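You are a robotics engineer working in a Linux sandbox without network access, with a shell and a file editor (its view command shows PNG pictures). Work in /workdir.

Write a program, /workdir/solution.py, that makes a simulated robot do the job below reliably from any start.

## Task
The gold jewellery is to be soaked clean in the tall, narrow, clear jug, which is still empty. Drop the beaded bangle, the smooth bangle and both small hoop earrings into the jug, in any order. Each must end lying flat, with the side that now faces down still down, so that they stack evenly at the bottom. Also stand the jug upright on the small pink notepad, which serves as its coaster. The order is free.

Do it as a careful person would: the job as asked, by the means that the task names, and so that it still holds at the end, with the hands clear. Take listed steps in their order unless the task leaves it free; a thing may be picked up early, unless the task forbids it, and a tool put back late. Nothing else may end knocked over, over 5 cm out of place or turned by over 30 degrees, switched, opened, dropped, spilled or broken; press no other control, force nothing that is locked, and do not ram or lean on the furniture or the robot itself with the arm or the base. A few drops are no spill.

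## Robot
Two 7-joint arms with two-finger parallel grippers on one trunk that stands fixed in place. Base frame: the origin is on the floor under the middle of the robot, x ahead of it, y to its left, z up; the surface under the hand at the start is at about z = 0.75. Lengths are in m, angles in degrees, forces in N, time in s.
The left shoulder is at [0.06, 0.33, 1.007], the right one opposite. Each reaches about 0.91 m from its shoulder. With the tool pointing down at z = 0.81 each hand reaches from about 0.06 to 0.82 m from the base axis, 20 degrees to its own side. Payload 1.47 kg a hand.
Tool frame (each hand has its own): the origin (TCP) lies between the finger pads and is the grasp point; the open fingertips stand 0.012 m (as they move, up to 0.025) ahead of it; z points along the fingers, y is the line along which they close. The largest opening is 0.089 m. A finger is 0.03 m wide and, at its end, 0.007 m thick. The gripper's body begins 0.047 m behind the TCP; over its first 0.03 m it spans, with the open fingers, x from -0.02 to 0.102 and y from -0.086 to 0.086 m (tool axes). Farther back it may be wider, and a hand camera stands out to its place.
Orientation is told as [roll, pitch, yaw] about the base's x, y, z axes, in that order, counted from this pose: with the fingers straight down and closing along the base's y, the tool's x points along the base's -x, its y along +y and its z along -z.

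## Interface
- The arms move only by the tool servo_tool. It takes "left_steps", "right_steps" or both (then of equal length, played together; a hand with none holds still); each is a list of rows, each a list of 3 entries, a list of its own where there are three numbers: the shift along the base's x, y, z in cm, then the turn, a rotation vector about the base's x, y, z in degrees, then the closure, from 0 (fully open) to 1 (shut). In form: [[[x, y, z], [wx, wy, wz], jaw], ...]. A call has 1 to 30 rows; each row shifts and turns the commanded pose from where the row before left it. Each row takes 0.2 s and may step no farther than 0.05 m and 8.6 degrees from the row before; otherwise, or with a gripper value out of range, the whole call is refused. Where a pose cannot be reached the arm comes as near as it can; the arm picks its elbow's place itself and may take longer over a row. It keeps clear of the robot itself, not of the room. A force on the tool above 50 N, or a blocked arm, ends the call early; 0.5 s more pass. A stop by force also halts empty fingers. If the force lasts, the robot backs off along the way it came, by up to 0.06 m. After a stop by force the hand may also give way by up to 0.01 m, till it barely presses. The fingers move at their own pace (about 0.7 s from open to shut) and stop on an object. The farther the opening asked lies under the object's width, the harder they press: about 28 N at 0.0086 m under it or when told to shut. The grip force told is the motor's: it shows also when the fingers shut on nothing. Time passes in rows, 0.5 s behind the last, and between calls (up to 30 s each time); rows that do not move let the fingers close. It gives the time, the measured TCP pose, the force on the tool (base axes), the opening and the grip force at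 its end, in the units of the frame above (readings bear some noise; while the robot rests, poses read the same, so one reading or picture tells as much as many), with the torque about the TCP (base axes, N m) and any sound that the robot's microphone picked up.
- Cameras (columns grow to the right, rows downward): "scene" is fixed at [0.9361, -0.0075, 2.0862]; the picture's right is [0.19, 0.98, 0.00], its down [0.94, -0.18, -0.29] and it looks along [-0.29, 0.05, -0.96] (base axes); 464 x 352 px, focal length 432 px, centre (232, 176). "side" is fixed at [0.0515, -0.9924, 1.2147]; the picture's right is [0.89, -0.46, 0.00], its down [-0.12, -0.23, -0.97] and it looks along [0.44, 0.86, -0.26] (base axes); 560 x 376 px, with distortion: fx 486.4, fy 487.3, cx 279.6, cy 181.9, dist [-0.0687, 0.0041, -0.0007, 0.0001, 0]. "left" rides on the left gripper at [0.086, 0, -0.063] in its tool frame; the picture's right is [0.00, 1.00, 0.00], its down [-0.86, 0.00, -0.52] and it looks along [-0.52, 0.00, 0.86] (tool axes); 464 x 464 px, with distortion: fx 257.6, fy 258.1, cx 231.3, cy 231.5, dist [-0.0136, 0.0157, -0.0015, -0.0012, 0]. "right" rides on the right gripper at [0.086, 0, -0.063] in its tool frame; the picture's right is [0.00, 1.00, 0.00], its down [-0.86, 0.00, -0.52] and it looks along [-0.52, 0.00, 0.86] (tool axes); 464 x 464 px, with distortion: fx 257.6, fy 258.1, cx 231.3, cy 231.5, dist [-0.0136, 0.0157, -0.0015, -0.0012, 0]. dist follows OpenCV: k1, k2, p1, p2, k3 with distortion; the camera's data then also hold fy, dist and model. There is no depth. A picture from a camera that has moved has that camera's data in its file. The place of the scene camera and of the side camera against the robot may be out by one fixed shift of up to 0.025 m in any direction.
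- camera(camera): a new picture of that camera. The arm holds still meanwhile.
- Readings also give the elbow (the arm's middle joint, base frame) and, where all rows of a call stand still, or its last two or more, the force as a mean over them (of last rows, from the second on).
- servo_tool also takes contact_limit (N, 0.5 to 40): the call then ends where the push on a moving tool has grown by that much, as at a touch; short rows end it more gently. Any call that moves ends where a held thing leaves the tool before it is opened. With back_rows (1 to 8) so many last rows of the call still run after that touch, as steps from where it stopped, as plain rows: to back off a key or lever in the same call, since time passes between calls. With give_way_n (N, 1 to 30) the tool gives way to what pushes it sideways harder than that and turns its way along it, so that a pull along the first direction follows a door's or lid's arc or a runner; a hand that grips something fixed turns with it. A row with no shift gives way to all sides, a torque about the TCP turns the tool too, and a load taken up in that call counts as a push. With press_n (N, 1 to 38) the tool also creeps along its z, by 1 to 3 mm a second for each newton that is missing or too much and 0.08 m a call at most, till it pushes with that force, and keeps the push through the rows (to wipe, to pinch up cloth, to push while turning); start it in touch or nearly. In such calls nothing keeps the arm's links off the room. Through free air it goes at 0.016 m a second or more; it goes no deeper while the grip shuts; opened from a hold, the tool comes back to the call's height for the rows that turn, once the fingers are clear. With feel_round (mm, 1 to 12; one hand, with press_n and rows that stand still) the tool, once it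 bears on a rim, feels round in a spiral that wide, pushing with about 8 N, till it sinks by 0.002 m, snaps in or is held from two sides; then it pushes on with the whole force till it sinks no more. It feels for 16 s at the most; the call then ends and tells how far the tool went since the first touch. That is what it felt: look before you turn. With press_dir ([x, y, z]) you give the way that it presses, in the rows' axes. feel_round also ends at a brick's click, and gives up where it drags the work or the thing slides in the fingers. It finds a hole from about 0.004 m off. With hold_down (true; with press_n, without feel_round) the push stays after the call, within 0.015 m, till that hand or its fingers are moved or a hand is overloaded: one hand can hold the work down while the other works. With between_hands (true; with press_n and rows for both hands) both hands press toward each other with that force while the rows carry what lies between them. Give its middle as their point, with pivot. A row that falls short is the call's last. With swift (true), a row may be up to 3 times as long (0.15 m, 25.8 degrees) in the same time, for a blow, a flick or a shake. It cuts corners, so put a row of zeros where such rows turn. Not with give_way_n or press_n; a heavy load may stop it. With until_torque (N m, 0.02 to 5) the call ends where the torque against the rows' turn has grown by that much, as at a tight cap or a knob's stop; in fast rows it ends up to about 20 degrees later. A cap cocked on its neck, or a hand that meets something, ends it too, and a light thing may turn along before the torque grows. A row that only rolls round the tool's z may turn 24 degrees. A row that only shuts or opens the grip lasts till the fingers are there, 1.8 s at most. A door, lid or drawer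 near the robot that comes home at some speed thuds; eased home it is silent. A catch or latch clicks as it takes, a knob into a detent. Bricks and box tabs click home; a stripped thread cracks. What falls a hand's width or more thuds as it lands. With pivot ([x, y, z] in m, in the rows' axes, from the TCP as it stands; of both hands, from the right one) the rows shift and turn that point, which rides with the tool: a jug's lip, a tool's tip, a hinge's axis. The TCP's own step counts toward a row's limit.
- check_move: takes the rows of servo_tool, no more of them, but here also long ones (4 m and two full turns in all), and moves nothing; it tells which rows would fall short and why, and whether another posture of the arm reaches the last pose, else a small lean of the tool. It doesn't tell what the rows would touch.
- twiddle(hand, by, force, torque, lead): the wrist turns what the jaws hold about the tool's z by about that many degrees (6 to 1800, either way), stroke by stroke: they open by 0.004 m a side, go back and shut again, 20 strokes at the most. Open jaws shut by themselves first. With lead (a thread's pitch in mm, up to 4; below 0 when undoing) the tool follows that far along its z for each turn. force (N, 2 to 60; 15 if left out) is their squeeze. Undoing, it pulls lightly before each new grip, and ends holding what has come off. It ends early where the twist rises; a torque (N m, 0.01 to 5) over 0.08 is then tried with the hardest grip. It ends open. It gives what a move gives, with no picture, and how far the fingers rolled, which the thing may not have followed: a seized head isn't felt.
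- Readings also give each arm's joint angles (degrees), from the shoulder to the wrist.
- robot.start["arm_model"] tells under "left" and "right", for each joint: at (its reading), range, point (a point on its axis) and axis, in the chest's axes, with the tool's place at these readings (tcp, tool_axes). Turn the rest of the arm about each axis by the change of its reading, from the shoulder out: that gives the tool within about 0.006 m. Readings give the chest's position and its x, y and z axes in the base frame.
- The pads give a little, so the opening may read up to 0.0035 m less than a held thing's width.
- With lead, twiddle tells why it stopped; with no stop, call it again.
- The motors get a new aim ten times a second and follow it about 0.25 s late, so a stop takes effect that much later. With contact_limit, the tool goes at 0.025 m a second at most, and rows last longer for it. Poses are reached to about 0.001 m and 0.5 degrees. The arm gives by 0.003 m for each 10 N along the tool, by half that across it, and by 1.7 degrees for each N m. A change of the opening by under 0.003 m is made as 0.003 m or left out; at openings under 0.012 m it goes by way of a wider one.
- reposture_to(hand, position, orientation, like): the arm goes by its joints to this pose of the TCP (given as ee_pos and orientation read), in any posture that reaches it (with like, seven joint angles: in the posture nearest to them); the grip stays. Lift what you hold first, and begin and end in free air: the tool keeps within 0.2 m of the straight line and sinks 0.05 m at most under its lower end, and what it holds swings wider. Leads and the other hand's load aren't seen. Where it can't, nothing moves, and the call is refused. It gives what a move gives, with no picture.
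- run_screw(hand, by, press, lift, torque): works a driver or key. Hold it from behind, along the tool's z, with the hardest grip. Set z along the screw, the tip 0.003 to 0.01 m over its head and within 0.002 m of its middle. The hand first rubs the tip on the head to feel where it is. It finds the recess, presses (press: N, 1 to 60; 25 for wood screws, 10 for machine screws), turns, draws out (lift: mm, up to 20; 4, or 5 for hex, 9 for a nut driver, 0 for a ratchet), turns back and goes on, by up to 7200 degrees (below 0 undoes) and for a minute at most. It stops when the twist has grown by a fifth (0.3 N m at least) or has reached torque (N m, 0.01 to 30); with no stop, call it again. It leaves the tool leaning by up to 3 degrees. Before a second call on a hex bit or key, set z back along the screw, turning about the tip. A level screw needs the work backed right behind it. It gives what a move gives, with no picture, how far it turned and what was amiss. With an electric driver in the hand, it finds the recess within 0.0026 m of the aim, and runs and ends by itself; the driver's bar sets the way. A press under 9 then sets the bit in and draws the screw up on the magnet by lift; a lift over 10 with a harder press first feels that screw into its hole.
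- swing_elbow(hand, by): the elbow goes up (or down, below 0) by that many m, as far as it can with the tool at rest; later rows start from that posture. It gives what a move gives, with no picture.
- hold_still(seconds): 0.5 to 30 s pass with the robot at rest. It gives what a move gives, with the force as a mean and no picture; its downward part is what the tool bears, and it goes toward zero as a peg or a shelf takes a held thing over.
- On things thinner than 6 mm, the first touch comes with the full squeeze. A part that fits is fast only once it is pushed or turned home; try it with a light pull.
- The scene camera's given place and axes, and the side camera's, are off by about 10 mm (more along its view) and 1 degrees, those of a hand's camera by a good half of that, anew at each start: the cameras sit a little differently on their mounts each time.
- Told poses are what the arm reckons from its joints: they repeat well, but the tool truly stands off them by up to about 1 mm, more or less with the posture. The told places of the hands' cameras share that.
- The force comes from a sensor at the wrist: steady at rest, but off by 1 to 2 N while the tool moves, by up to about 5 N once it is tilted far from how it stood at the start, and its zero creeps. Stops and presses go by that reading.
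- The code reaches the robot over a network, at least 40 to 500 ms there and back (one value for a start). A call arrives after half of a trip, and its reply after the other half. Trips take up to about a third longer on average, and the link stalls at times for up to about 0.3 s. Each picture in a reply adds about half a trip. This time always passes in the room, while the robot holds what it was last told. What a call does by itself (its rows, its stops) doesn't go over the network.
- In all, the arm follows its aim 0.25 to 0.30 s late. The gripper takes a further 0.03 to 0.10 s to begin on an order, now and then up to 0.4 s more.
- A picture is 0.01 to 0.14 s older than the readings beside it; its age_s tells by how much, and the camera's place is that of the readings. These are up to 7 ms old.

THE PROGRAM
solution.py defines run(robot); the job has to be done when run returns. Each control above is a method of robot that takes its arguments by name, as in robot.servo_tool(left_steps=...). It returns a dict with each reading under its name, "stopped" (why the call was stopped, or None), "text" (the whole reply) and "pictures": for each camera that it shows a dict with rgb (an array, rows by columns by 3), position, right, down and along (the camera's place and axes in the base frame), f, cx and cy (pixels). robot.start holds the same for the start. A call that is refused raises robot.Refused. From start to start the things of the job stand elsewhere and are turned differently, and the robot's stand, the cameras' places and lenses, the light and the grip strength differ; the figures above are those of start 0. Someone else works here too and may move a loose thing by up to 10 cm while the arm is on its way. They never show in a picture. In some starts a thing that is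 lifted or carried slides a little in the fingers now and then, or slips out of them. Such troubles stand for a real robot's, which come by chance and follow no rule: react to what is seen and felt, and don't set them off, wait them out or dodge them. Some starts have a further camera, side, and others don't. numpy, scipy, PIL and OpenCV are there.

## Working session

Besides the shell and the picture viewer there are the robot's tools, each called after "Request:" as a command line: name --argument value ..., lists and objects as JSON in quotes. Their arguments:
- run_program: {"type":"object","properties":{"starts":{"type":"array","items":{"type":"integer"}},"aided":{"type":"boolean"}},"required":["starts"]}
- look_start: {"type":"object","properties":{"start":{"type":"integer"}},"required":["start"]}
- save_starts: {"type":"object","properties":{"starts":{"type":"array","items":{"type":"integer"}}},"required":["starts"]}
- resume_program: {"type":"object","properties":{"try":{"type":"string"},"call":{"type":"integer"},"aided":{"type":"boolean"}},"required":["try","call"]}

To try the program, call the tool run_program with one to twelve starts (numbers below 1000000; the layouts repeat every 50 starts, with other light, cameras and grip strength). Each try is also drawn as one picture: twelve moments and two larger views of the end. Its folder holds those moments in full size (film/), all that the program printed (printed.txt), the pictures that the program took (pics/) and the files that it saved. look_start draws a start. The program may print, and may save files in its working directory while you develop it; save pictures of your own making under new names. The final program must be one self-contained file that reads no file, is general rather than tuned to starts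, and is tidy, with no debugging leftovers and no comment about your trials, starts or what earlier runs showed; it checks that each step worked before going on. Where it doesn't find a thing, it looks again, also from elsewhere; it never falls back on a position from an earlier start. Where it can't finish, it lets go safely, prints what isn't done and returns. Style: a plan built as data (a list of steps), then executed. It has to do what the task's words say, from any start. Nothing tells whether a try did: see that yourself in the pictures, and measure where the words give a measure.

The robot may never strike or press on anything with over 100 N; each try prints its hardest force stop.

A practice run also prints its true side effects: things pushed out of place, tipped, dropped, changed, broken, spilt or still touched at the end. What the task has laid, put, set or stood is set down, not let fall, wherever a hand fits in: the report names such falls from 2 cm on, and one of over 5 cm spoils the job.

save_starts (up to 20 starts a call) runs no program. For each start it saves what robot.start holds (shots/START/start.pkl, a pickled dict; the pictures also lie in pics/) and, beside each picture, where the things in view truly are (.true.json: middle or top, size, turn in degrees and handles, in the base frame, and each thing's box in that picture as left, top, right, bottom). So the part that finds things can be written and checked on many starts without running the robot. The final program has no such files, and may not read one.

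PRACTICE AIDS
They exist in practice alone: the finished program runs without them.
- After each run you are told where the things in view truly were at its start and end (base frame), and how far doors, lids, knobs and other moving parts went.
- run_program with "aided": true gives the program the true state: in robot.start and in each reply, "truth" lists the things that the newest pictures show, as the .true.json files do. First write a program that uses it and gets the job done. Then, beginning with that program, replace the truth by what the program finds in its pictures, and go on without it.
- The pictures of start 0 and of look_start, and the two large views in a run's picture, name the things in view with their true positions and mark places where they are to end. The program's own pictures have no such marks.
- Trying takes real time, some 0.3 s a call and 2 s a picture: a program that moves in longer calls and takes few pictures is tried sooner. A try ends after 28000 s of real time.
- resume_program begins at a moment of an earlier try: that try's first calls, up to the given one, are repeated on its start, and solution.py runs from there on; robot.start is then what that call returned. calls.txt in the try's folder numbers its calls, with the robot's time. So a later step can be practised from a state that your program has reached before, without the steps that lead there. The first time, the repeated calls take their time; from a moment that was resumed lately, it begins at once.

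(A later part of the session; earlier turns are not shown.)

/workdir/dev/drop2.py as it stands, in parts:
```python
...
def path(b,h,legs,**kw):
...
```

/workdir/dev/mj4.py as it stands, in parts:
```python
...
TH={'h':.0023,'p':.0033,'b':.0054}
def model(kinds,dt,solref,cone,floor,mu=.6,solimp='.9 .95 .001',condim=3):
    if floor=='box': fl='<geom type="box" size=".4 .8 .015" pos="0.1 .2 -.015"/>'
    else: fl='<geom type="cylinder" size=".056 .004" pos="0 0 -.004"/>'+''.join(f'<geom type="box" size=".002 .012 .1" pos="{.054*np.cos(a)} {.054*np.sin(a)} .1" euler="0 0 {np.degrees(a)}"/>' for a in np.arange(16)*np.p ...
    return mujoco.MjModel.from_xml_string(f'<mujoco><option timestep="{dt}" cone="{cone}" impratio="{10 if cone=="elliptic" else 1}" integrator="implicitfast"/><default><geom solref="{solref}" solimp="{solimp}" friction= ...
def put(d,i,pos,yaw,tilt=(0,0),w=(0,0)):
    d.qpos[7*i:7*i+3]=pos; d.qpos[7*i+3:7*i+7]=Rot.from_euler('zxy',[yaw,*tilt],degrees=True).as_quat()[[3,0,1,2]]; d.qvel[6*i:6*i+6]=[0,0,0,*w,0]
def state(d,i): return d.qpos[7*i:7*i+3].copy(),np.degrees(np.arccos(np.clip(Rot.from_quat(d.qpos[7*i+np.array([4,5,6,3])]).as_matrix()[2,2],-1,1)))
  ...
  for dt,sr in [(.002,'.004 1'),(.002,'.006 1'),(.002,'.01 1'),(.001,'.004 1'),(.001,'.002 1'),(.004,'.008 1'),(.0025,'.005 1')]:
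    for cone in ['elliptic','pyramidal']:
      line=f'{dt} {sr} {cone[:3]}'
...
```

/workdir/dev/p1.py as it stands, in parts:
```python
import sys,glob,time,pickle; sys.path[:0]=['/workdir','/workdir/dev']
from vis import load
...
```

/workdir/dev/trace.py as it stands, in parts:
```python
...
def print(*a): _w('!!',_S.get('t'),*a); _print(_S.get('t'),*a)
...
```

View /tmp/m.png

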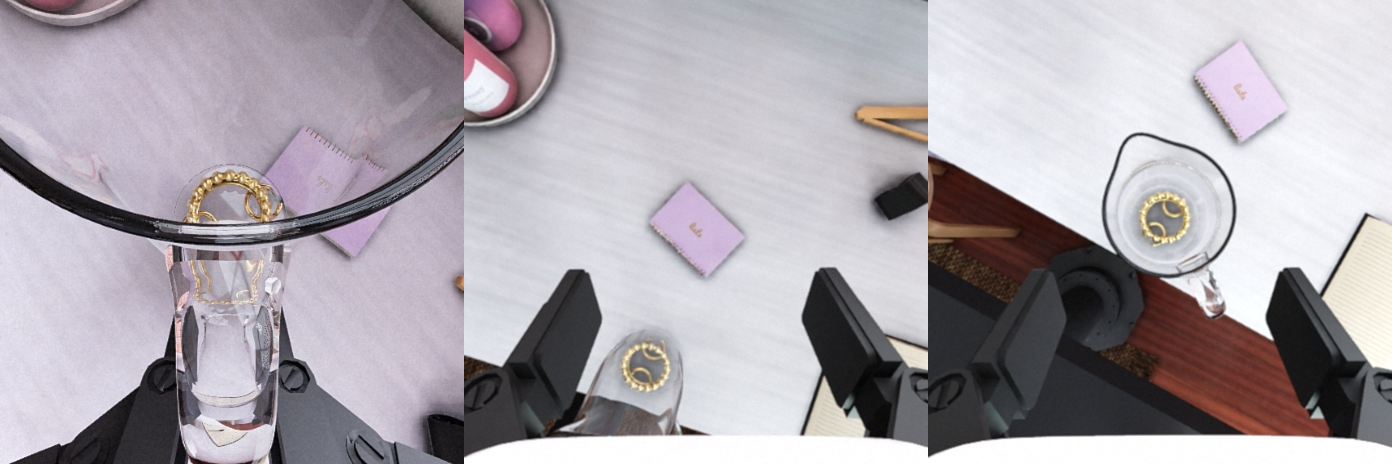

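```bash
cd /workdir && cat > dev/mj5.py <<'EOF'
import sys; sys.path.insert(0,'/workdir/dev')
from mj4 import *
rng=np.random.default_rng(0)
def trial(m,order,sig,dt):
    d=mujoco.MjData(m)
    put(d,0,[.028+rng.normal()*.003,rng.normal()*.003,.0023],rng.normal()*15); put(d,1,[-.028+rng.normal()*.003,rng.normal()*.003,.0023],180+rng.normal()*15)
    put(d,3,[1,0,1e3],0); aim=np.zeros(2); out=[]
    for i in (2,3):
        put(d,i,[*(aim+rng.normal(size=2)*.001),.205+TH[order[i-2]]+rng.uniform(-.002,.002)],rng.uniform(0,360),rng.normal(size=2)*sig)
        mujoco.mj_step(m,d,int(.9/dt)); p,t=state(d,i); out.append(np.hypot(*(p[:2]-aim))>.005); aim=p[:2]/max(1,np.hypot(*p[:2])/(.004 if order=='pb' else .007))
    T=[state(d,i)[1] for i in range(4)]
    return out+[max(T)>90,10<max(T)<90,18<max(T)<90]
for dt,sr,cone,mu in [(.002,'.004 1','elliptic',.6),(.002,'.004 1','pyramidal',.6),(.002,'.008 1','elliptic',.6),(.002,'.004 1','elliptic',.3)]:
    for sig in (.5,2):
        line=f'{dt} {sr} {cone[:3]} {mu} sig{sig}'
        for order in ('pb','bp'):
            m=model('hh'+order,dt,sr,cone,'jug',mu); R=np.array([trial(m,order,sig,dt) for _ in range(80)]).mean(0)
            line+=f' | {order} wild1 {R[0]:.2f} wild2 {R[1]:.2f} flip {R[2]:.2f} t10 {R[3]:.2f} t18 {R[4]:.2f}'
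        print(line,flush=True)
EOF
time python3 dev/mj5.py
```

```text
0.002 .004 1 ell 0.6 sig0.5 | pb wild1 0.11 wild2 0.10 flip 0.00 t10 0.05 t18 0.00 | bp wild1 0.03 wild2 0.00 flip 0.00 t10 0.00 t18 0.00
0.002 .004 1 ell 0.6 sig2 | pb wild1 0.16 wild2 0.21 flip 0.00 t10 0.06 t18 0.01 | bp wild1 0.04 wild2 0.01 flip 0.00 t10 0.00 t18 0.00
0.002 .004 1 pyr 0.6 sig0.5 | pb wild1 0.12 wild2 0.21 flip 0.00 t10 0.12 t18 0.00 | bp wild1 0.09 wild2 0.10 flip 0.01 t10 0.01 t18 0.01
0.002 .004 1 pyr 0.6 sig2 | pb wild1 0.12 wild2 0.26 flip 0.00 t10 0.17 t18 0.00 | bp wild1 0.05 wild2 0.17 flip 0.00 t10 0.01 t18 0.01
0.002 .008 1 ell 0.6 sig0.5 | pb wild1 0.19 wild2 0.17 flip 0.03 t10 0.28 t18 0.16 | bp wild1 0.23 wild2 0.04 flip 0.00 t10 0.00 t18 0.00
0.002 .008 1 ell 0.6 sig2 | pb wild1 0.19 wild2 0.29 flip 0.05 t10 0.31 t18 0.12 | bp wild1 0.07 wild2 0.03 flip 0.00 t10 0.00 t18 0.00
0.002 .004 1 ell 0.3 sig0.5 | pb wild1 0.09 wild2 0.09 flip 0.00 t10 0.06 t18 0.01 | bp wild1 0.06 wild2 0.03 flip 0.00 t10 0.00 t18 0.00
0.002 .004 1 ell 0.3 sig2 | pb wild1 0.12 wild2 0.39 flip 0.00 t10 0.26 t18 0.04 | bp wild1 0.05 wild2 0.05 flip 0.00 t10 0.00 t18 0.00
real	3m5.484s
user	3m5.522s
sys	0m0.120s
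```

```bash
cd /workdir && wc -l src/*.py && cat src/c_task.py
```

```text
  235 src/a_base.py
  379 src/b_vision.py
  694 src/c_task.py
 1308 total

# ---------------------------------------------------------------- planning

@dataclass(eq=False)
class Pick:
    """A way to take a piece: the hand, its axes and its opening."""
    arm: Arm
    axes: np.ndarray
    opening: float

    def ground(self, piece):
        """Where the TCP stands when the open fingertips are on the table round the piece."""
        slope = self.axes[2, 0]
        if slope < 0.01:
            return at_height(piece.centre, TABLE + tip_ahead(self.opening))
        # A leaning finger reaches the piece only with its low corner.
        corner = np.array([-0.015, 0, tip_ahead(self.opening)])
        short = min(0.008, piece.kind.thick / 4 * (1 / slope - slope)) - 0.002
        return at_height(piece.centre - short * heading(bearing(self.axes[:, 0])), TABLE) - self.axes @ corner

    def hover(self, piece):
        return self.arm.above(self.ground(piece), self.axes, CARRY_Z)


CARRY_Z = 1.025
EARRING_ASIDE = 0.022
JUG_LIFT = 0.028
HANDLE_GRIP = np.array([0.076, 0.0, 0.143])


def hand_points(opening):
    """Points on the outside of the fingertips and of the rest of the hand, in the tool's frame."""
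    half = opening / 2
    tips = [(x, side * (half + y), tip_ahead(opening) - 0.002)
            for x in (-0.015, 0, 0.015) for y in (0, 0.008) for side in (-1, 1)]
    links = [(x, side * (half + y), z) for x in (-0.025, 0.025) for y, z in ((0.025, -0.015), (0.048, -0.05)) for side in (-1, 1)]
    camera = [(x, y, -0.047) for x in (0.07, 0.11) for y in (-0.03, 0.03)]
    barrel = [(*0.06 * spoke[:2], z) for spoke in SPOKES[::9] for z in (-0.085, -0.17)]
    return np.array(tips), np.array(links + camera + barrel)


def jug_clearance(points, jug):
    """The least gap between points and the jug with its spout and handle."""
    points = points[points[:, 2] < RIM_Z + 0.015, :2]
    if jug.facing is None:
        return np.linalg.norm(points - jug.centre[:2], axis=1).min() - 0.115
    handle = jug.centre + 0.085 * heading(jug.facing)
    return min(np.linalg.norm(points - jug.centre[:2], axis=1).min() - 0.064,
               np.linalg.norm(points - handle[:2], axis=1).min() - 0.03)


def arm_clears_jug(arm, position, axes, jug):
    """Whether the arm reaches a pose with its forearm and wrist clear of the jug's rim."""
    joints = arm.posture(position, axes)
    if joints is None:
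        return False
    _, _, points, spins = arm.chain(joints)
    links = np.vstack([np.linspace(points[3], points[4], 8), np.linspace(points[4], points[6], 4),
                       points[4] + 0.04 * spins[5], points[4] - 0.04 * spins[5]])
    aside = np.linalg.norm(links[:, :2] - jug.centre[:2], axis=1) - 0.06
    return np.hypot(np.maximum(aside, 0), np.maximum(links[:, 2] - RIM_Z, 0)).min() > 0.066


def jug_path(start, facing, end, spin, grip, axes, leg=0.15):
    """Hand poses that take the jug from a place to another and turn it about its own axis."""
    poses = []
    for share in np.linspace(0, 1, 2 + max(int(abs(spin) / 20), int(apart(start, end) / leg))):
        rotation = turn((facing + share * spin) * UP)
        poses.append((at_height(start + share * (end - start), TABLE) + rotation @ grip, rotation @ axes))
    return poses


def playable(arm, poses):
    """Whether the arm can follow poses without its wrist going straight or its roll past the stop."""
    last = None
    for position, axes in poses:
        joints = arm.posture(position, axes)
        if joints is None or (abs(joints[5]) < 14 and abs(joints[4]) < 35) or abs(joints[6]) > 155:
            return False
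        if last is not None and np.abs(joints - last).max() > 70:
            return False
        last = joints
    return True


def plan_pinch(arm, jug, spot, facing):
    """Poses that carry the jug by a pinch of its rim, clear of the handle and the spout; or None."""
    spin = wrap(facing - jug.facing)
    for lean, where, turned in itertools.product((0, 15, -15), (90, -90, 70, -70, 110, -110, 50, -50), (90, -90)):
        for way in (spin, spin - 360 * np.sign(spin)) if abs(spin) > 100 else (spin,):
            grip = RIM_RADIUS * heading(where) + (RIM_Z - TABLE + 0.017) * UP
            poses = jug_path(jug.centre, jug.facing, spot, way, grip, tool_axes(where + turned, lean), 0.1)
            above = [(position + 0.045 * UP, axes) for position, axes in (poses[0], poses[-1])]
            if playable(arm, above[:1] + poses + above[1:]):
                return poses
    return None


def plan_carry(arm, centre, facing, pad):
    """The lean of the hand at the handle and the turn of the jug on its way to the pad; or None."""
    for lean, askew in itertools.product((40, 32), (0, 25, 50, 75)):
        spin = wrap(arm.bearing_of(pad.centre) + 180 + askew - facing)
        if abs(spin) > 100:
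            continue
        poses = jug_path(centre, facing, pad.centre, spin, HANDLE_GRIP + JUG_LIFT * UP, tool_axes(180, lean), 0.1)
        start, axes = poses[0]
        above = start + 0.08 * UP + 0.012 * heading(facing)
        if playable(arm, [(above, axes)] + poses) and arm.reaches(axes, start - JUG_LIFT * UP):
            return lean, spin
    return None


# ---------------------------------------------------------------- the job

PARKS = {'left': (np.array([0.47, 0.30, 1.25]), 0), 'right': (np.array([0.35, -0.48, 1.15]), -20)}

# Hand, place of its camera, side and lean of the tool.
LOOKOUTS = [('left', (0.52, 0.04, 1.40), -15, 31), ('left', (0.50, 0.02, 1.20), -105, 12),
            ('left', (0.52, 0.30, 1.20), 80, 12), ('left', (0.23, 0.06, 1.30), -160, 12),
            ('right', (0.66, -0.10, 1.30), 10, 35), ('left', (0.62, 0.08, 1.20), -15, 42),
            ('right', (0.42, -0.22, 1.32), -70, 25), ('right', (0.70, -0.25, 1.25), -10, 35)]


class Job:
    """What is known about the table, and the actions and checks that the plan is made of."""

    def __init__(self, robot):
        readings = dict(robot.start)
        self.left, self.right = Arm(robot, readings, 'left'), Arm(robot, readings, 'right')
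        self.cameras = Cameras()
        self.wanted = [EARRING, EARRING, SMOOTH, BEADED]
        self.pieces, self.jug, self.pad, self.free = [], None, None, FreeSpace()
        self.failed_picks = []
        self.gold = 0.0
        self.landed = {}  # Where each kind of piece lies in the jug, counted from its axis and its handle.
        self.jug_floor = TABLE

    # Moving between jobs.

    def park(self, arm):
        position, side = PARKS[arm.name]
        if np.linalg.norm(arm.position - position) > 0.02:
            arm.rise()
            arm.swing(position, tool_axes(side))

    def take_turn(self, arm):
        """Give the room over the table to one arm."""
        arm.rise()
        self.park(self.right if arm is self.left else self.left)

    def look_down(self, arm, target, height, aside=np.zeros(3)):
        """Take a picture of a place from as nearly above it as the arm reaches."""
        self.take_turn(arm)
        side = arm.bearing_of(target)
        for back in np.arange(0, 0.3, 0.04):
            axes = tool_axes(side, 31 + 0.7 * np.degrees(np.arctan2(back, height - target[2])))
            position = at_height(target + aside - back * heading(side), height) - axes @ CAMERA_AT
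            if arm.reaches(axes, position):
                arm.swing(position, axes)
                return self.cameras.look(arm)
        raise StepFailed(f'the {arm.name} arm cannot look at {np.round(target, 2)}')

    # Finding things.

    def follow_up(self, known, seen, view, play):
        """Merge a sighting into a known thing, unless it lies too far from it to be the same."""
        if known is None or apart(known.centre, seen.centre) > play:
            known = seen
        if not known.sightings:
            known.centre = seen.centre
        if seen.facing is not None and (known.facing is None or seen.quality >= known.quality - 0.1):
            known.facing = seen.facing
        if seen.quality > 0.6:
            self.cameras.record(known, view, seen)
        return known

    def take_in(self, view):
        """Note all that a wide picture shows."""
        eye = view.pose()[0]
        self.free.add(view)
        for ring in find_rings(view, [0.60, 0.05], 0.45):
            if apart(eye, ring.centre) < 1.3 * (eye[2] - TABLE):
                known = min((piece for piece in self.pieces if (piece.kind is EARRING) == (ring.kind is EARRING)),
                            key=lambda piece: apart(piece.centre, ring.centre), default=None)
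                if self.follow_up(known, ring, view, 0.025) is ring:
                    self.pieces.append(ring)
        jug = find_jug(view, [0.58, -0.03], 0.40, 0.7, self.rim_z)
        if jug:
            self.jug = self.follow_up(self.jug, jug, view, 0.02)
        pad = find_pad(view, [0.72, -0.03], 0.32)
        if pad and (self.pad is None or pad.quality > self.pad.quality):
            self.pad = pad

    @property
    def rim_z(self):
        return RIM_Z + self.jug_floor - TABLE

    def on_table(self, kind):
        """The pieces outside the jug that may be of a kind, the surest first."""
        pieces = [piece for piece in self.pieces if (piece.kind is EARRING) == (kind is EARRING)
                  and not (self.jug and apart(piece.centre, self.jug.centre) < 0.06)]
        count = sum((other is EARRING) == (kind is EARRING) for other in self.wanted)
        return sorted(pieces, key=lambda piece: -len(piece.sightings) - piece.quality)[:count]

    def pieces_left(self):
        return self.on_table(EARRING) + self.on_table(SMOOTH)

    def all_found(self):
        return bool(self.jug and self.pad) and len(self.pieces_left()) == len(self.wanted)

    def survey(self):
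        """Look over the table afresh, from one place after another, till everything is found."""
        last_pad = self.pad
        self.pieces, self.jug, self.pad, self.free = [], None, None, FreeSpace()
        for count, (name, eye, side, lean) in enumerate(LOOKOUTS, 1):
            arm, axes = getattr(self, name), tool_axes(side, lean)
            self.take_turn(arm)
            arm.swing(np.array(eye) - axes @ CAMERA_AT, axes)
            self.take_in(self.cameras.look(arm))
            if count >= 3:
                self.cameras.calibrate()
                hidden = last_pad and self.jug and apart(last_pad.centre, self.jug.centre) < 0.12
                if self.pad is None and hidden and count >= 5:
                    self.pad = last_pad
                if self.all_found():
                    break

    def inspect_jug(self, arm):
        """Measure the jug from above, trying other viewpoints if need be; gives the picture."""
        if self.jug is None:
            raise StepFailed('the jug was not found')
        view = None
        for aside in ((-0.01, 0, 0), (-0.07, 0, 0), (0, -0.06, 0), (0, 0.06, 0)):
            looked = self.look_down(arm, self.jug.centre, RIM_Z + 0.19, np.array(aside))
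            seen = find_jug(looked, self.jug.centre, 0.12, z=self.rim_z)
            if seen is None:
                continue
            moved = apart(seen.centre, self.jug.centre) > 0.03
            self.jug = self.follow_up(self.jug, seen, looked, 0.015)
            self.cameras.calibrate()
            view = None if moved else looked
            if view and (seen.facing is not None or self.jug_floor > TABLE):
                break
        if view is None or self.jug.facing is None:
            raise StepFailed('the jug was not seen clearly from above')
        return view

    def flat_things(self):
        """Discs round the pieces and the pad, which lie low on the table."""
        discs = [(piece.centre, piece.kind.outer + 0.014) for piece in self.pieces]
        return discs + ([(self.pad.centre, 0.085)] if self.pad else [])

    # Bringing the jug within reach of both hands.

    def room_at_pieces(self, jug):
        """The gap between a jug and the left hand and wrist at each piece that is still on the table."""
        gaps = [1]
        for piece in self.pieces_left():
            inward, far = -heading(self.left.bearing_of(piece.centre)), apart(piece.centre, self.left.shoulder) > 0.62
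            wrist = piece.centre + np.outer((0.08, 0.16, 0.24) if far else (0.08,), inward)
            gaps.append(min(jug_clearance(piece.centre[None], jug), jug_clearance(wrist, jug) + 0.025))
        return np.array(gaps)

    def jug_is_handy(self):
        jug = self.jug
        if not (jug and self.pad) or jug.facing is None:
            return False
        if self.pieces_left() and not 0.35 < apart(jug.centre, self.left.shoulder) < 0.652:
            return False
        return self.room_at_pieces(jug).min() > 0.069 and plan_carry(self.right, jug.centre, jug.facing, self.pad) is not None

    def places_for_jug(self):
        """Bare places within the left hand's reach, with the handle toward the right hand; the best first."""
        depth_of = self.free.intrusion(self.flat_things() + [(self.jug.centre, 0.13)])
        places = []
        for spot in level_grid(np.array([0.52, -0.03, RIM_Z]), 0.2, 0.02).reshape(-1, 3):
            if not 0.42 < apart(spot, self.left.shoulder) < 0.64 or apart(spot, self.pad.centre) < 0.14:
                continue
            if depth_of(at_height(spot, TABLE) + 0.085 * SPOKES[::6]).max() > 0.012:
                continue
            way = np.linspace(self.jug.centre, spot, 8)
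            crossing = sum(max(0, 0.06 + radius - min(apart(step, centre) for step in way))
                           for centre, radius in self.flat_things())
            cost = crossing + 0.1 * apart(spot, self.jug.centre) + 0.5 * max(0, 0.55 - apart(spot, self.right.shoulder))
            for askew in (20, 50, 0, 80):
                place = Thing('jug', spot, wrap(self.right.bearing_of(spot) + 180 + askew))
                room = self.room_at_pieces(place)
                if room.min() > 0.04:
                    places.append((cost + np.maximum(0.15 - room, 0).sum() + (room.min() < 0.078) + 0.0003 * abs(askew - 20), place))
        return [place for _, place in sorted(places, key=lambda entry: entry[0])]

    def stage_jug(self):
        """Unless it stands well, set the jug where it can be filled and then taken by its handle."""
        if self.jug_is_handy():
            return
        if self.pad is None:
            raise StepFailed('the notepad was not found')
        self.inspect_jug(self.right)
        if self.jug_is_handy():
            return
        places = self.places_for_jug()
        for place in places[:24] + places[24::8]:
            outward = heading(place.facing)
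            if all(plan_carry(self.right, place.centre + off * outward, place.facing, self.pad) for off in (-0.012, 0.012)):
                for arm in (self.right, self.left):
                    poses = plan_pinch(arm, self.jug, place.centre, place.facing)
                    if poses:
                        self.move_by_rim(arm, poses)
< truncated lines 314-389 >
...e."""
        arm = pick.arm
        self.take_turn(arm)
        arm.swing(pick.hover(piece), pick.axes)
        arm.jaws(pick.opening)
        view, _ = self.sight_piece(arm, piece)
        jug = find_jug(view, self.jug.centre, 0.11)
        if jug and apart(jug.centre, self.jug.centre) > 0.02:
            raise StepFailed('the jug has moved')
        arm.go(pick.ground(piece) + 0.11 * UP, pick.axes)
        touched = arm.feel_to(pick.ground(piece) + 0.024 * UP, 4, 0.005)
        if not touched:
            _, seen = self.sight_piece(arm, piece)
            piece.centre = (piece.centre + seen.centre) / 2
            ground = pick.ground(piece)
            arm.go(ground + 0.018 * UP, pick.axes)
            arm.feel_to(ground - 0.006 * UP, 3, 0.002)
            touched = arm.position[2] > ground[2] + 0.003
        if touched:
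            self.failed_picks.append((piece.centre, pick.axes))
            raise StepFailed(f'the hand met something above the {piece.kind.name}')
        # The fingertips come forward as they close; they are to end just on the table.
        growth = tip_ahead(2 * piece.kind.outer - 0.002) - tip_ahead(pick.opening)
        arm.go(arm.position - pick.axes[:, 2] * (growth - 0.0007), pick.axes)

    def feel_width(self, piece, pick):
        """The piece's width under a full squeeze.

        The smooth bangle has eight sides, and leaves the fingers most calmly when they hold it
        neither by two sides nor by two corners; the hand is turned till they do.
        """
        arm = pick.arm
        for way in (1, -1, -1, 0):
            width = arm.jaws(0)
            if not -0.008 < width - 2 * piece.kind.outer < 0.005:
                self.failed_picks.append((piece.centre, pick.axes))
                raise StepFailed(f'the fingers missed the {piece.kind.name}')
            turned = turn(way * (10 if width < 0.066 else 14) * UP) @ pick.axes
            if piece.kind is not SMOOTH or 0.0645 < width < 0.0671 or not way:
                break
            if arm.reaches(turned, arm.position, arm.position + 0.11 * UP):
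                arm.jaws(0.076)
                arm.go(arm.position, turned)
                pick.axes = turned
        return width

    def grip_lightly(self, piece, pick):
        """Hold a piece with a few newtons: a hard squeeze would flick it over as it is let go."""
        arm, width = pick.arm, self.feel_width(piece, pick)
        under, step = 0.0008, 0.0002
        for _ in range(10):
            arm.jaws(width + 0.005)
            reached, force = arm.jaws(width - under), arm.read('finger_force')
            if reached < width - under - 0.0008:
                width, under = self.feel_width(piece, pick), 0.0008
            elif force < 1.7:
                under += step
            elif force > 9:
                under, step = under - 0.00013, 0.0001
            else:
                return
        arm.jaws(width - 0.0015)

    def see_held(self, arm, piece, grip, most_skew=0.15):
        """Look at the piece in the fingers; gives the picture and the piece's centre."""
        view = self.cameras.look(arm)
        expected = arm.position + arm.orientation @ grip
        held = fit_held(view, piece.kind, expected, arm.orientation[:, 1])
        if held is None or apart(held[0], expected) > 0.007 or held[1] > most_skew:
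            raise StepFailed(f'the {piece.kind.name} slipped')
        return view, held[0]

    def plan_release(self, arm, piece, axes, grip):
        """The hand's axes over the jug and the piece's offset from the jug's axis.

        The earrings go to opposite sides, gap outward, so that the bangles lie evenly on them.
        """
        to_table = turn(self.jug.facing * UP)
        first = piece.kind is EARRING and EARRING not in self.landed
        offset, best = np.zeros(3), 0
        if piece.kind is EARRING and not first:
            offset = -EARRING_ASIDE * heading(bearing(to_table @ self.landed[EARRING]))
            best = wrap(bearing(offset) - piece.facing)
        if piece.kind is BEADED and SMOOTH in self.landed:
            offset = to_table @ self.landed[SMOOTH]
            offset = offset / max(1, np.linalg.norm(offset) / 0.004)
        for spin in sorted(best + np.arange(-180, 180, 10), key=lambda spin: abs(spin - best)):
            turned = turn(spin * UP) @ axes
            if first:
                offset = EARRING_ASIDE * heading(piece.facing + spin)
            tcp = self.jug.centre + offset - turned @ grip
            other_side = self.jug.centre - offset + 0.065 * UP
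            if playable(arm, [(tcp + 0.04 * UP, turned), (tcp, turned)]) and (
                    not first or self.left.reaches(tool_axes(self.left.bearing_of(other_side)), other_side)):
                return turned, offset
        raise StepFailed('the jug is out of reach')

    def let_fall(self, arm, piece, grip, axes, offset):
        """Centre the piece over the jug, lower it level into the mouth and open the fingers."""
        height = RIM_Z + 0.002 + piece.kind.thick / 2
        arm.swing(at_height(self.jug.centre + offset, height + 0.033) - axes @ grip, axes)
        view, centre = self.see_held(arm, piece, grip)
        rim = fit_rim(view, self.jug)
        if rim is None:
            raise StepFailed('the jug has moved')
        aim = at_height((rim + self.jug.centre) / 2 + offset, height)
        for _ in range(3):
            target = arm.position + aim - centre
            arm.follow([(at_height(target, max(target[2], arm.position[2] - 0.02)), axes), (target, axes), (target, axes)], 0.015)
            view, centre = self.see_held(arm, piece, grip)
            if fit_rim(view, self.jug) is None and find_jug(view, self.jug.centre, 0.004, 0.35) is None:
                raise StepFailed('the jug has moved')
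            if np.linalg.norm(aim - centre) < 0.0016:
                break
        if np.linalg.norm(aim - centre) > 0.004:
            raise StepFailed(f'the {piece.kind.name} could not be centred')
        arm.jaws(OPEN)
        self.landed.setdefault(piece.kind, turn(-self.jug.facing * UP) @ offset)

    def put_back(self, piece, pick, origin):
        """Set whatever the fingers may still hold down where it was taken."""
        arm = pick.arm
        if arm.position[2] > origin[2] + 0.12:
            arm.rise(CARRY_Z)
            arm.swing(pick.hover(piece), pick.axes)
            arm.go(origin + 0.11 * UP, pick.axes)
        if arm.position[2] > origin[2] + 0.002:
            arm.go(origin + min(0.016, arm.position[2] - origin[2]) * UP, pick.axes)
            arm.feel_to(origin, 3, 0.002)
        arm.jaws(pick.opening)

    def drop(self, kind):
        """Take a piece of this kind from the table and drop it flat into the jug."""
        self.stage_jug()
        if not any(view.mount is self.cameras.mounts['left'] and apart(view.pose()[0], self.jug.centre) < 0.1
                   and view.pose()[0][2] < 1.18 for view, _ in self.jug.sightings):
            self.inspect_jug(self.left)
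        pieces = self.on_table(kind)
        if not pieces:
            raise StepFailed(f'no {kind.name} was found on the table')
        piece = max(pieces, key=lambda piece: (piece.kind is kind, -len(self.failures_at(piece)),
                                               apart(piece.centre, self.left.shoulder)))
        pick = self.plan_pick(piece)
        if pick is None:
            self.failed_picks.append((piece.centre, TOOL_DOWN))
            raise StepFailed(f'the {kind.name} cannot be reached')
        arm = pick.arm
        self.reach_for(piece, pick)
        self.pieces.remove(piece)
        origin = arm.position
        try:
            self.grip_lightly(piece, pick)
            grip = (piece.centre - arm.position) @ pick.axes * [1, 0, 1]
            arm.go(origin + 0.016 * UP, pick.axes, pace=0.008)
            self.see_held(arm, piece, grip, 0.1)
            axes, offset = self.plan_release(arm, piece, pick.axes, grip)
            arm.follow([(origin + 0.11 * UP, pick.axes), (pick.hover(piece), pick.axes)], pace=0.045)
            self.let_fall(arm, piece, grip, axes, offset)
        except StepFailed:
            self.put_back(piece, pick, origin)
            raise

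    def dropped(self, kind):
        """Whether the gold on the jug's floor has grown by a piece of this kind."""
        view = self.inspect_jug(self.left)
        gold = gold_area(view, self.jug)
        if gold < self.gold + 0.25 * 2 * np.pi * kind.radius * kind.thick:
            return False
        self.gold = gold
        ring = None
        if kind is SMOOTH:
            ring = fit_ring(view, SMOOTH, at_height(self.jug.centre, JUG_FLOOR + EARRING.thick + SMOOTH.thick / 2))
        elif self.wanted.count(kind) == 2:
            ring = next((ring for ring in find_rings(view, self.jug.centre, 0.03, JUG_FLOOR) if ring.kind is kind), None)
        if ring:
            self.landed[kind] = turn(-self.jug.facing * UP) @ at_height(ring.centre - self.jug.centre, 0)
        self.wanted.remove(kind)
        return True

    # Standing the jug on the notepad.

    def grip_handle(self, arm, grip, axes):
        """Reach so far past the handle that it lies behind the pads and the tips prop the jug's wall.

        Gives the load that the empty hand read.
        """
        outward = heading(self.jug.facing)
        arm.swing(grip + 0.105 * UP + 0.012 * outward, axes)
        arm.jaws(0.055)
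        if arm.feel_to(grip + 0.012 * UP + 0.012 * outward, 4, 0.005):
            raise StepFailed('the hand met something above the handle')
        unloaded = arm.load()
        for deeper in (0, 0.004, 0.008):
            arm.feel_to(grip - deeper * outward, 4, 0.003)
            if 0.007 < arm.jaws(0) < 0.019:
                return unloaded
            arm.jaws(0.055)
        raise StepFailed('the handle was missed')

    def carry_to_pad(self, arm, lean, spin, unloaded):
        """Carry the lifted jug in short legs; after each, feel that it hangs free and look at the pad."""
        centre, facing, width = self.jug.centre, self.jug.facing, arm.width
        grip, last_facing = HANDLE_GRIP + (JUG_LIFT + self.jug_floor - TABLE) * UP, facing + spin
        while True:
            if arm.load() - unloaded < 6.5 or abs(arm.width - width) > 0.0015:
                raise StepFailed('the jug slipped in the fingers')
            if apart(centre, self.pad.centre) < 0.2:
                pad = find_pad(self.cameras.look(arm), self.pad.centre, 0.11)
                if pad and apart(pad.centre, self.pad.centre) > 0.015:
                    self.pad = pad
            way = apart(centre, self.pad.centre)
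            if way < 0.002:
                return
            share = min(1, (0.1 if way > 0.22 else 0.05) / way)
            leg_end, leg_spin = centre + share * (self.pad.centre - centre), share * (last_facing - facing)
            if arm.feel_along(jug_path(centre, facing, leg_end, leg_spin, grip, tool_axes(180, lean))[1:], 4.5):
                raise StepFailed('the jug slipped in the fingers')
            centre, facing = leg_end, facing + leg_spin

    def stand_jug(self):
        """Carry the jug low over the table by its handle and set it down on the middle of the pad."""
        arm = self.right
        if self.jug is None or self.pad is None:
            raise StepFailed('the jug or the notepad was not found')
        self.stage_jug()
        self.pad = find_pad(self.look_down(arm, self.pad.centre, 1.16), self.pad.centre, 0.12) or self.pad
        self.inspect_jug(arm)
        plan = plan_carry(arm, self.jug.centre, self.jug.facing, self.pad)
        if plan is None:
            raise StepFailed('the handle cannot be reached')
        lean, spin = plan
        rotation = turn(self.jug.facing * UP)
        grip, axes = at_height(self.jug.centre, self.jug_floor) + rotation @ HANDLE_GRIP, rotation @ tool_axes(180, lean)
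        unloaded = self.grip_handle(arm, grip, axes)
        on_table = arm.position[2] - self.jug_floor + TABLE
        try:
            arm.go(grip + JUG_LIFT * UP, axes, pace=0.008)
            self.carry_to_pad(arm, lean, spin, unloaded)
        finally:
            arm.feel_to(at_height(arm.position, on_table - 0.006), 6, 0.002)
            facing = bearing(-arm.orientation[:, 0])
            centre = arm.position - HANDLE_GRIP[0] * heading(facing)
            on_pad = arm.position[2] > on_table + 0.004 and apart(centre, self.pad.centre) < 0.06
            self.jug_floor = PAD_Z if on_pad else TABLE
            self.jug = Thing('jug', at_height(centre, self.rim_z), facing)
            arm.jaws(0.06)
            arm.go(arm.position + 0.012 * (UP + heading(facing)), pace=0.01)
            arm.rise(grip[2] + 0.105)

    def stands_on_pad(self):
        """Whether the jug came to rest at the pad's height, and is seen upright over its middle."""
        self.inspect_jug(self.right)
        return self.pad is not None and self.jug_floor > TABLE and apart(self.jug.centre, self.pad.centre) < 0.018

    def clear_hands(self):
        for arm in (self.right, self.left):
            self.park(arm)

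    def hands_are_clear(self):
        return all(arm.position[2] > CLEAR_Z for arm in (self.left, self.right))


# ---------------------------------------------------------------- the plan

@dataclass
class Step:
    name: str
    action: object
    check: object
    arguments: tuple = ()


PLAN = [
    Step('find the jug, the notepad and the jewellery', Job.survey, Job.all_found),
    Step('bring the jug within reach', Job.stage_jug, Job.jug_is_handy),
    Step('drop the first hoop earring into the jug', Job.drop, Job.dropped, (EARRING,)),
    Step('drop the second hoop earring into the jug', Job.drop, Job.dropped, (EARRING,)),
    Step('drop the smooth bangle into the jug', Job.drop, Job.dropped, (SMOOTH,)),
    Step('drop the beaded bangle into the jug', Job.drop, Job.dropped, (BEADED,)),
    Step('stand the jug on the notepad', Job.stand_jug, Job.stands_on_pad),
    Step('take the hands away', Job.clear_hands, Job.hands_are_clear),
]
RETRIES_PER_STEP, RETRIES_IN_ALL = 4, 14


def attempt(job, step, look_first):
    """Try a step once and tell whether its check passes."""
    try:
        if look_first and step.action is not Job.survey:
            job.survey()
        step.action(job, *step.arguments)
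    except StepFailed as failure:
        print(f'{step.name}: {failure}')
    try:
        return step.check(job, *step.arguments)
    except StepFailed as failure:
        print(f'{step.name}: {failure}')
        return False


def run(robot):
    job, retries_left, undone = Job(robot), RETRIES_IN_ALL, []
    for step in PLAN:
        done = attempt(job, step, False)
        for _ in range(min(RETRIES_PER_STEP, retries_left)):
            if done:
                break
            done, retries_left = attempt(job, step, True), retries_left - 1
        if not done:
            undone.append(step.name)
    print(f'Not done: {"; ".join(undone)}.' if undone else 'Done.')
```

```bash
cd /workdir && sed -n 310,392p src/c_task.py; cat src/a_base.py
```

```text
                        self.free.add(self.inspect_jug(arm))
                        return
        raise StepFailed('there is no way to move the jug to a free place')

    def move_by_rim(self, arm, poses):
        start, axes = poses[0]
        self.take_turn(arm)
        arm.swing(start + 0.045 * UP, axes)
        arm.jaws(0.045)
        if arm.feel_to(start - JUG_LIFT * UP, 4, 0.005):
            raise StepFailed('the fingers met something at the rim')
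        unloaded = arm.load()
        try:
            if not 0.003 < arm.jaws(0) < 0.013:
                raise StepFailed('the rim was missed')
            arm.go(start, pace=0.01)
            if arm.load() - unloaded < 6.5 or arm.feel_along(poses[1:], 4.5):
                raise StepFailed('the jug slipped in the fingers')
        finally:
            arm.feel_to(at_height(arm.position, start[2] - JUG_LIFT - 0.006), 6, 0.003)
            arm.jaws(0.04)
            arm.rise(start[2] + 0.045)
        self.jug_floor = TABLE

    # Dropping the jewellery.

    def failures_at(self, piece):
        return [axes for place, axes in self.failed_picks if apart(place, piece.centre) < 0.015]

    def pick_cost(self, piece, pick, depth_of):
        """How near a way of taking a piece brings the hand to other things; None if it will not do."""
        ground, lean = pick.ground(piece), np.degrees(np.arcsin(pick.axes[2, 0]))
        low, high = (ground + points @ pick.axes.T for points in hand_points(pick.opening))
        room = jug_clearance(np.vstack([low, high]), self.jug)
        if room < 0.008:
            return None
        on_gap = (piece.kind is EARRING) * max(0, abs(heading(piece.facing) @ pick.axes[:, 1]) - 0.6)
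        on_table = low[low[:, 2] < TABLE + 0.013, :2]
        near = [np.linalg.norm(on_table - other.centre[:2], axis=1).min() - other.kind.outer
                for other in self.pieces if apart(other.centre, piece.centre) > 0.015]
        depths, failures = depth_of(high), self.failures_at(piece)
        return ((lean > 1) * (0.6 - 0.3 * len(failures)) + 0.004 * lean + (0.05 + 0.02 * lean) * on_gap
                + 0.00005 * abs(wrap(bearing(pick.axes[:, 0]) - pick.arm.bearing_of(piece.centre)))
                + 2 * max(0, 0.04 - room) + sum(10 * max(0, 0.008 - gap) + 0.5 * (gap < 0.001) for gap in near)
                + 2 * depth_of(low).sum() + 0.3 * depths.sum() + 8 * max(0, depths.max() - 0.02)
                + 0.15 * sum(np.linalg.norm(turn_between(axes, pick.axes)) < 25 for axes in failures))

    def plan_pick(self, piece):
        """The way to take a piece that keeps the hand best clear of everything else, or None."""
        depth_of = self.free.intrusion(self.flat_things() + [(self.jug.centre, 0.075)])
        for arm in (self.left, self.right):
            picks = [Pick(arm, tool_axes(side, lean), min(OPEN, 2 * piece.kind.outer + 0.01))
                     for side, lean in itertools.product(range(0, 360, 10), (0, 6, 12, 22, 32, 42, 52))]
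            costs = {pick: self.pick_cost(piece, pick, depth_of) for pick in picks}
            for pick in sorted((pick for pick in picks if costs[pick] is not None), key=costs.get):
                ground = pick.ground(piece)
                beyond = ground - 0.003 * UP + 0.008 * heading(arm.bearing_of(ground))
                if (arm_clears_jug(arm, beyond, pick.axes, self.jug) and arm.reaches(pick.axes, ground + 0.11 * UP)
                        and pick.hover(piece) is not None):
                    return pick
        return None

    def sight_piece(self, arm, piece):
        """Look at a piece again and make sure that it has not moved."""
        view = self.cameras.look(arm)
        seen = fit_ring(view, piece.kind, piece.centre)
        if seen is None or apart(seen.centre, piece.centre) > 0.009:
            raise StepFailed(f'the {piece.kind.name} is no longer where it was')
        self.follow_up(piece, seen, view, 0.009)
        piece.facing = seen.facing
        self.cameras.calibrate()
        return view, seen

    def reach_for(self, piece, pick):
        """Bring the open fingers down round a piece, looking at it on the way, till they touch the table."""
        arm = pick.arm
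        self.take_turn(arm)
        arm.swing(pick.hover(piece), pick.axes)
        arm.jaws(pick.opening)
        view, _ = self.sight_piece(arm, piece)
        jug = find_jug(view, self.jug.centre, 0.11)
        if jug and apart(jug.centre, self.jug.centre) > 0.02:
            raise StepFailed('the jug has moved')
"""Drop two hoop earrings and two bangles flat into a jug, then stand the jug on a notepad.

The left arm carries the jewellery and the right arm carries the jug. Everything is found in
the pictures of the two hand cameras, whose mounts are calibrated on the way.
Lengths are in metres, angles in degrees and forces in newtons.
"""
import itertools
from dataclasses import dataclass, field

import cv2
import numpy as np
from scipy import ndimage
from scipy.optimize import least_squares
from scipy.spatial.transform import Rotation

TABLE = 0.75
UP = np.array([0.0, 0.0, 1.0])

# The robot.
OPEN = 0.0889
TOOL_DOWN = np.diag([-1.0, 1.0, -1.0])
CAMERA_AT = np.array([0.086, 0.0, -0.063])
WRIST_BEHIND, WRIST_ASIDE, WRIST_REACH = 0.247, 0.076, 0.642
ELBOW_OUT = {'left': 0.34, 'right': 0.55}
CLEAR_Z = 1.06


class StepFailed(Exception):
    """A step did not work; it may be tried again after a new look."""


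# ---------------------------------------------------------------- geometry

def heading(angle):
    return np.array([np.cos(np.radians(angle)), np.sin(np.radians(angle)), 0.0])


def bearing(vector):
    return float(np.degrees(np.arctan2(vector[1], vector[0])))


def wrap(angle):
    return (angle + 180.0) % 360.0 - 180.0


def apart(a, b):
    """Distance as seen from above."""
    return float(np.hypot(a[0] - b[0], a[1] - b[1]))


def at_height(point, z):
    return np.array([point[0], point[1], z])


def turn(vector):
    """Rotation matrix of a rotation vector in degrees."""
    return cv2.Rodrigues(np.radians(np.asarray(vector, float)))[0]


def turn_between(start, end):
    return Rotation.from_matrix(end @ start.T).as_rotvec(degrees=True)


def tool_axes(side, lean=0.0, toward=None):
    """Fingers down with the camera out to the bearing `side`, then leant toward a bearing."""
    toward = side if toward is None else toward
    return turn(lean * heading(toward - 90)) @ turn(side * UP) @ np.diag([1.0, -1.0, -1.0])


def tip_ahead(opening):
    """How far the fingertips stand ahead of the TCP; the fingers swing on links."""
    swing = 0.0355 - (OPEN - opening) / 2
    return float(np.sqrt(0.055 ** 2 - swing ** 2)) - 0.030


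# ---------------------------------------------------------------- arms

class Arm:
    """One arm: its kinematics, its readings and its moves."""

    def __init__(self, robot, readings, name):
        self.robot, self.readings, self.name = robot, readings, name
        self.outward = 1 if name == 'left' else -1
        model = robot.start['arm_model'][name]
        self.chest = np.array(robot.start['chest position'], float)
        self.joints_at = np.array(model['at'])
        self.points = np.array(model['point'])
        self.axes = np.array([np.divide(axis, np.linalg.norm(axis)) for axis in model['axis']])
        self.tcp = np.array(model['tcp'])
        self.tool = Rotation.from_matrix(np.array(model['tool_axes']).T).as_matrix()
        self.low, self.high = np.array(model['range']).T + [[6], [-6]]
        self.low[3] = 30
        self.shoulder = self.points[0] + self.chest
        self.opening = OPEN

    def read(self, key):
        return np.array(self.readings[f'{self.name}_{key}'], float)

    @property
    def position(self):
        return self.read('ee_pos')

    @property
    def orientation(self):
        return Rotation.from_euler('xyz', self.read('orientation'), degrees=True).as_matrix() @ TOOL_DOWN

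    @property
    def width(self):
        return float(self.read('grip_width'))

    def bearing_of(self, point):
        return bearing(np.asarray(point)[:2] - self.shoulder[:2])

    def chain(self, joints):
        """Tool position and axes, and each joint's point and axis, at these joint angles."""
        rotation, shift, points, axes = np.eye(3), self.chest, [], []
        for point, axis, angle in zip(self.points, self.axes, joints - self.joints_at):
            points.append(rotation @ point + shift)
            axes.append(rotation @ axis)
            rotation = rotation @ turn(axis * angle)
            shift = points[-1] - rotation @ point
        return rotation @ self.tcp + shift, rotation @ self.tool, np.array(points), np.array(axes)

    def posture(self, position, axes):
        """Joint angles for a pose, with the elbow up and tucked in, or None if out of reach."""
        to_shoulder = (self.shoulder - position) @ axes
        if np.hypot(np.hypot(*to_shoulder[:2]) - WRIST_ASIDE, to_shoulder[2] + WRIST_BEHIND) > WRIST_REACH:
            return None
        azimuth = self.bearing_of(position)
        roll = wrap(bearing(axes[:, 1]) + 90 - azimuth)
        joints = np.array([-azimuth * self.outward, 10, 0, 100, 0, 70, roll * self.outward])
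        joints = np.clip(joints, self.low, self.high)
        for tucked in (False, True):
            for _ in range(30):
                reached, held, points, spins = self.chain(joints)
                elbow_over = points[3, 1] * self.outward - ELBOW_OUT[self.name]
                error = np.r_[position - reached, 0.2 * np.radians(turn_between(held, axes)),
                              -elbow_over if tucked else -0.2 * np.radians(joints[2])]
                if np.abs(error).max() < 3e-4:
                    break
                slopes = np.zeros((7, 7))
                slopes[:3], slopes[3:6] = np.cross(spins, reached - points).T, 0.2 * spins.T
                if tucked:
                    slopes[6, :3] = np.cross(spins[:3], points[3] - points[:3])[:, 1] * self.outward
                else:
                    slopes[6, 2] = 0.2
                step = np.degrees(np.linalg.solve(slopes.T @ slopes + 1e-5 * np.eye(7), slopes.T @ error))
                joints = np.clip(joints + step / max(1, np.abs(step).max() / 25), self.low, self.high)
            else:
                return None
            if np.linalg.norm(points[4] - self.shoulder) > WRIST_REACH:
                return None
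            if elbow_over < 1e-3:
                return joints
        return None

    def reaches(self, axes, *positions):
        return all(self.posture(position, axes) is not None for position in positions)

    def above(self, position, axes, z):
        """The place at a height over a position, drawn toward the shoulder as far as reach demands."""
        inward = -heading(self.bearing_of(position))
        places = (at_height(position + back * inward, z) for back in np.arange(0, 0.11, 0.02))
        return next((place for place in places if self.reaches(axes, place)), None)

    def call(self, control, **arguments):
        """Use one of the robot's controls and keep its readings."""
        try:
            reply = control(**arguments)
        except self.robot.Refused as refusal:
            raise StepFailed(f'a call for the {self.name} arm was refused: {refusal}') from None
        self.readings.update(reply)
        return reply

    def play(self, rows, **options):
        """Run (shift, turn) rows at the present opening; gives the reason of a stop, if any."""
        closure = float(np.clip(1 - self.opening / OPEN, 0, 1))
        steps = [[(100 * shift).tolist(), spin.tolist(), closure] for shift, spin in rows]
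        for first in range(0, len(steps), 30):
            stop = self.call(self.robot.servo_tool, **{f'{self.name}_steps': steps[first:first + 30]}, **options)['stopped']
            if stop:
                return stop
        return None

    def rows_through(self, poses, pace, spin_pace=8.0):
        rows, (position, axes) = [], (self.position, self.orientation)
        for next_position, next_axes in poses:
            shift, spin = next_position - position, turn_between(axes, next_axes)
            count = int(np.ceil(max(np.linalg.norm(shift) / pace, np.linalg.norm(spin) / spin_pace, 1)))
            rows += [(shift / count, spin / count)] * count
            position, axes = next_position, next_axes
        return rows

    def follow(self, poses, pace=0.04):
        """Go in straight lines through poses."""
        stop = self.play(self.rows_through(poses, pace))
        if stop or np.linalg.norm(self.position - poses[-1][0]) > 0.012:
            raise StepFailed(f'the {self.name} arm fell short: {stop or "out of reach"}')

    def go(self, position, axes=None, pace=0.04):
        self.follow([(position, self.orientation if axes is None else axes)], pace)

    def feel_along(self, poses, limit, pace=0.005):
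        """Go slowly through poses; tells whether the force on the tool changed on the way."""
        return self.play(self.rows_through(poses, pace, 4.0), contact_limit=limit) is not None

    def feel_to(self, position, limit, pace=0.004):
        return self.feel_along([(position, self.orientation)], limit, pace)

    def rise(self, z=CLEAR_Z):
        if self.position[2] < z - 0.005:
            self.play(self.rows_through([(at_height(self.position, z), self.orientation)], 0.04))

    def swing(self, position, axes):
        """Go by the joints to a pose in free air."""
        joints = self.posture(position, axes)
        if joints is None:
            raise StepFailed(f'the {self.name} arm cannot reach {np.round(position, 2)}')
        angles = Rotation.from_matrix(axes @ TOOL_DOWN).as_euler('xyz', degrees=True)
        stop = self.call(self.robot.reposture_to, hand=self.name, position=position.tolist(),
                         orientation=angles.tolist(), like=joints.tolist())['stopped']
        if stop:
            raise StepFailed(f'the {self.name} arm fell short: {stop}')

    def jaws(self, opening):
        """Set the opening and give the width that is reached."""
        self.opening = opening
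        self.play([(np.zeros(3), np.zeros(3))])
        return self.width

    def load(self):
        """The downward force on the tool at rest."""
        self.call(self.robot.hold_still, seconds=0.5)
        return -float(self.read('contact_force')[2])
```

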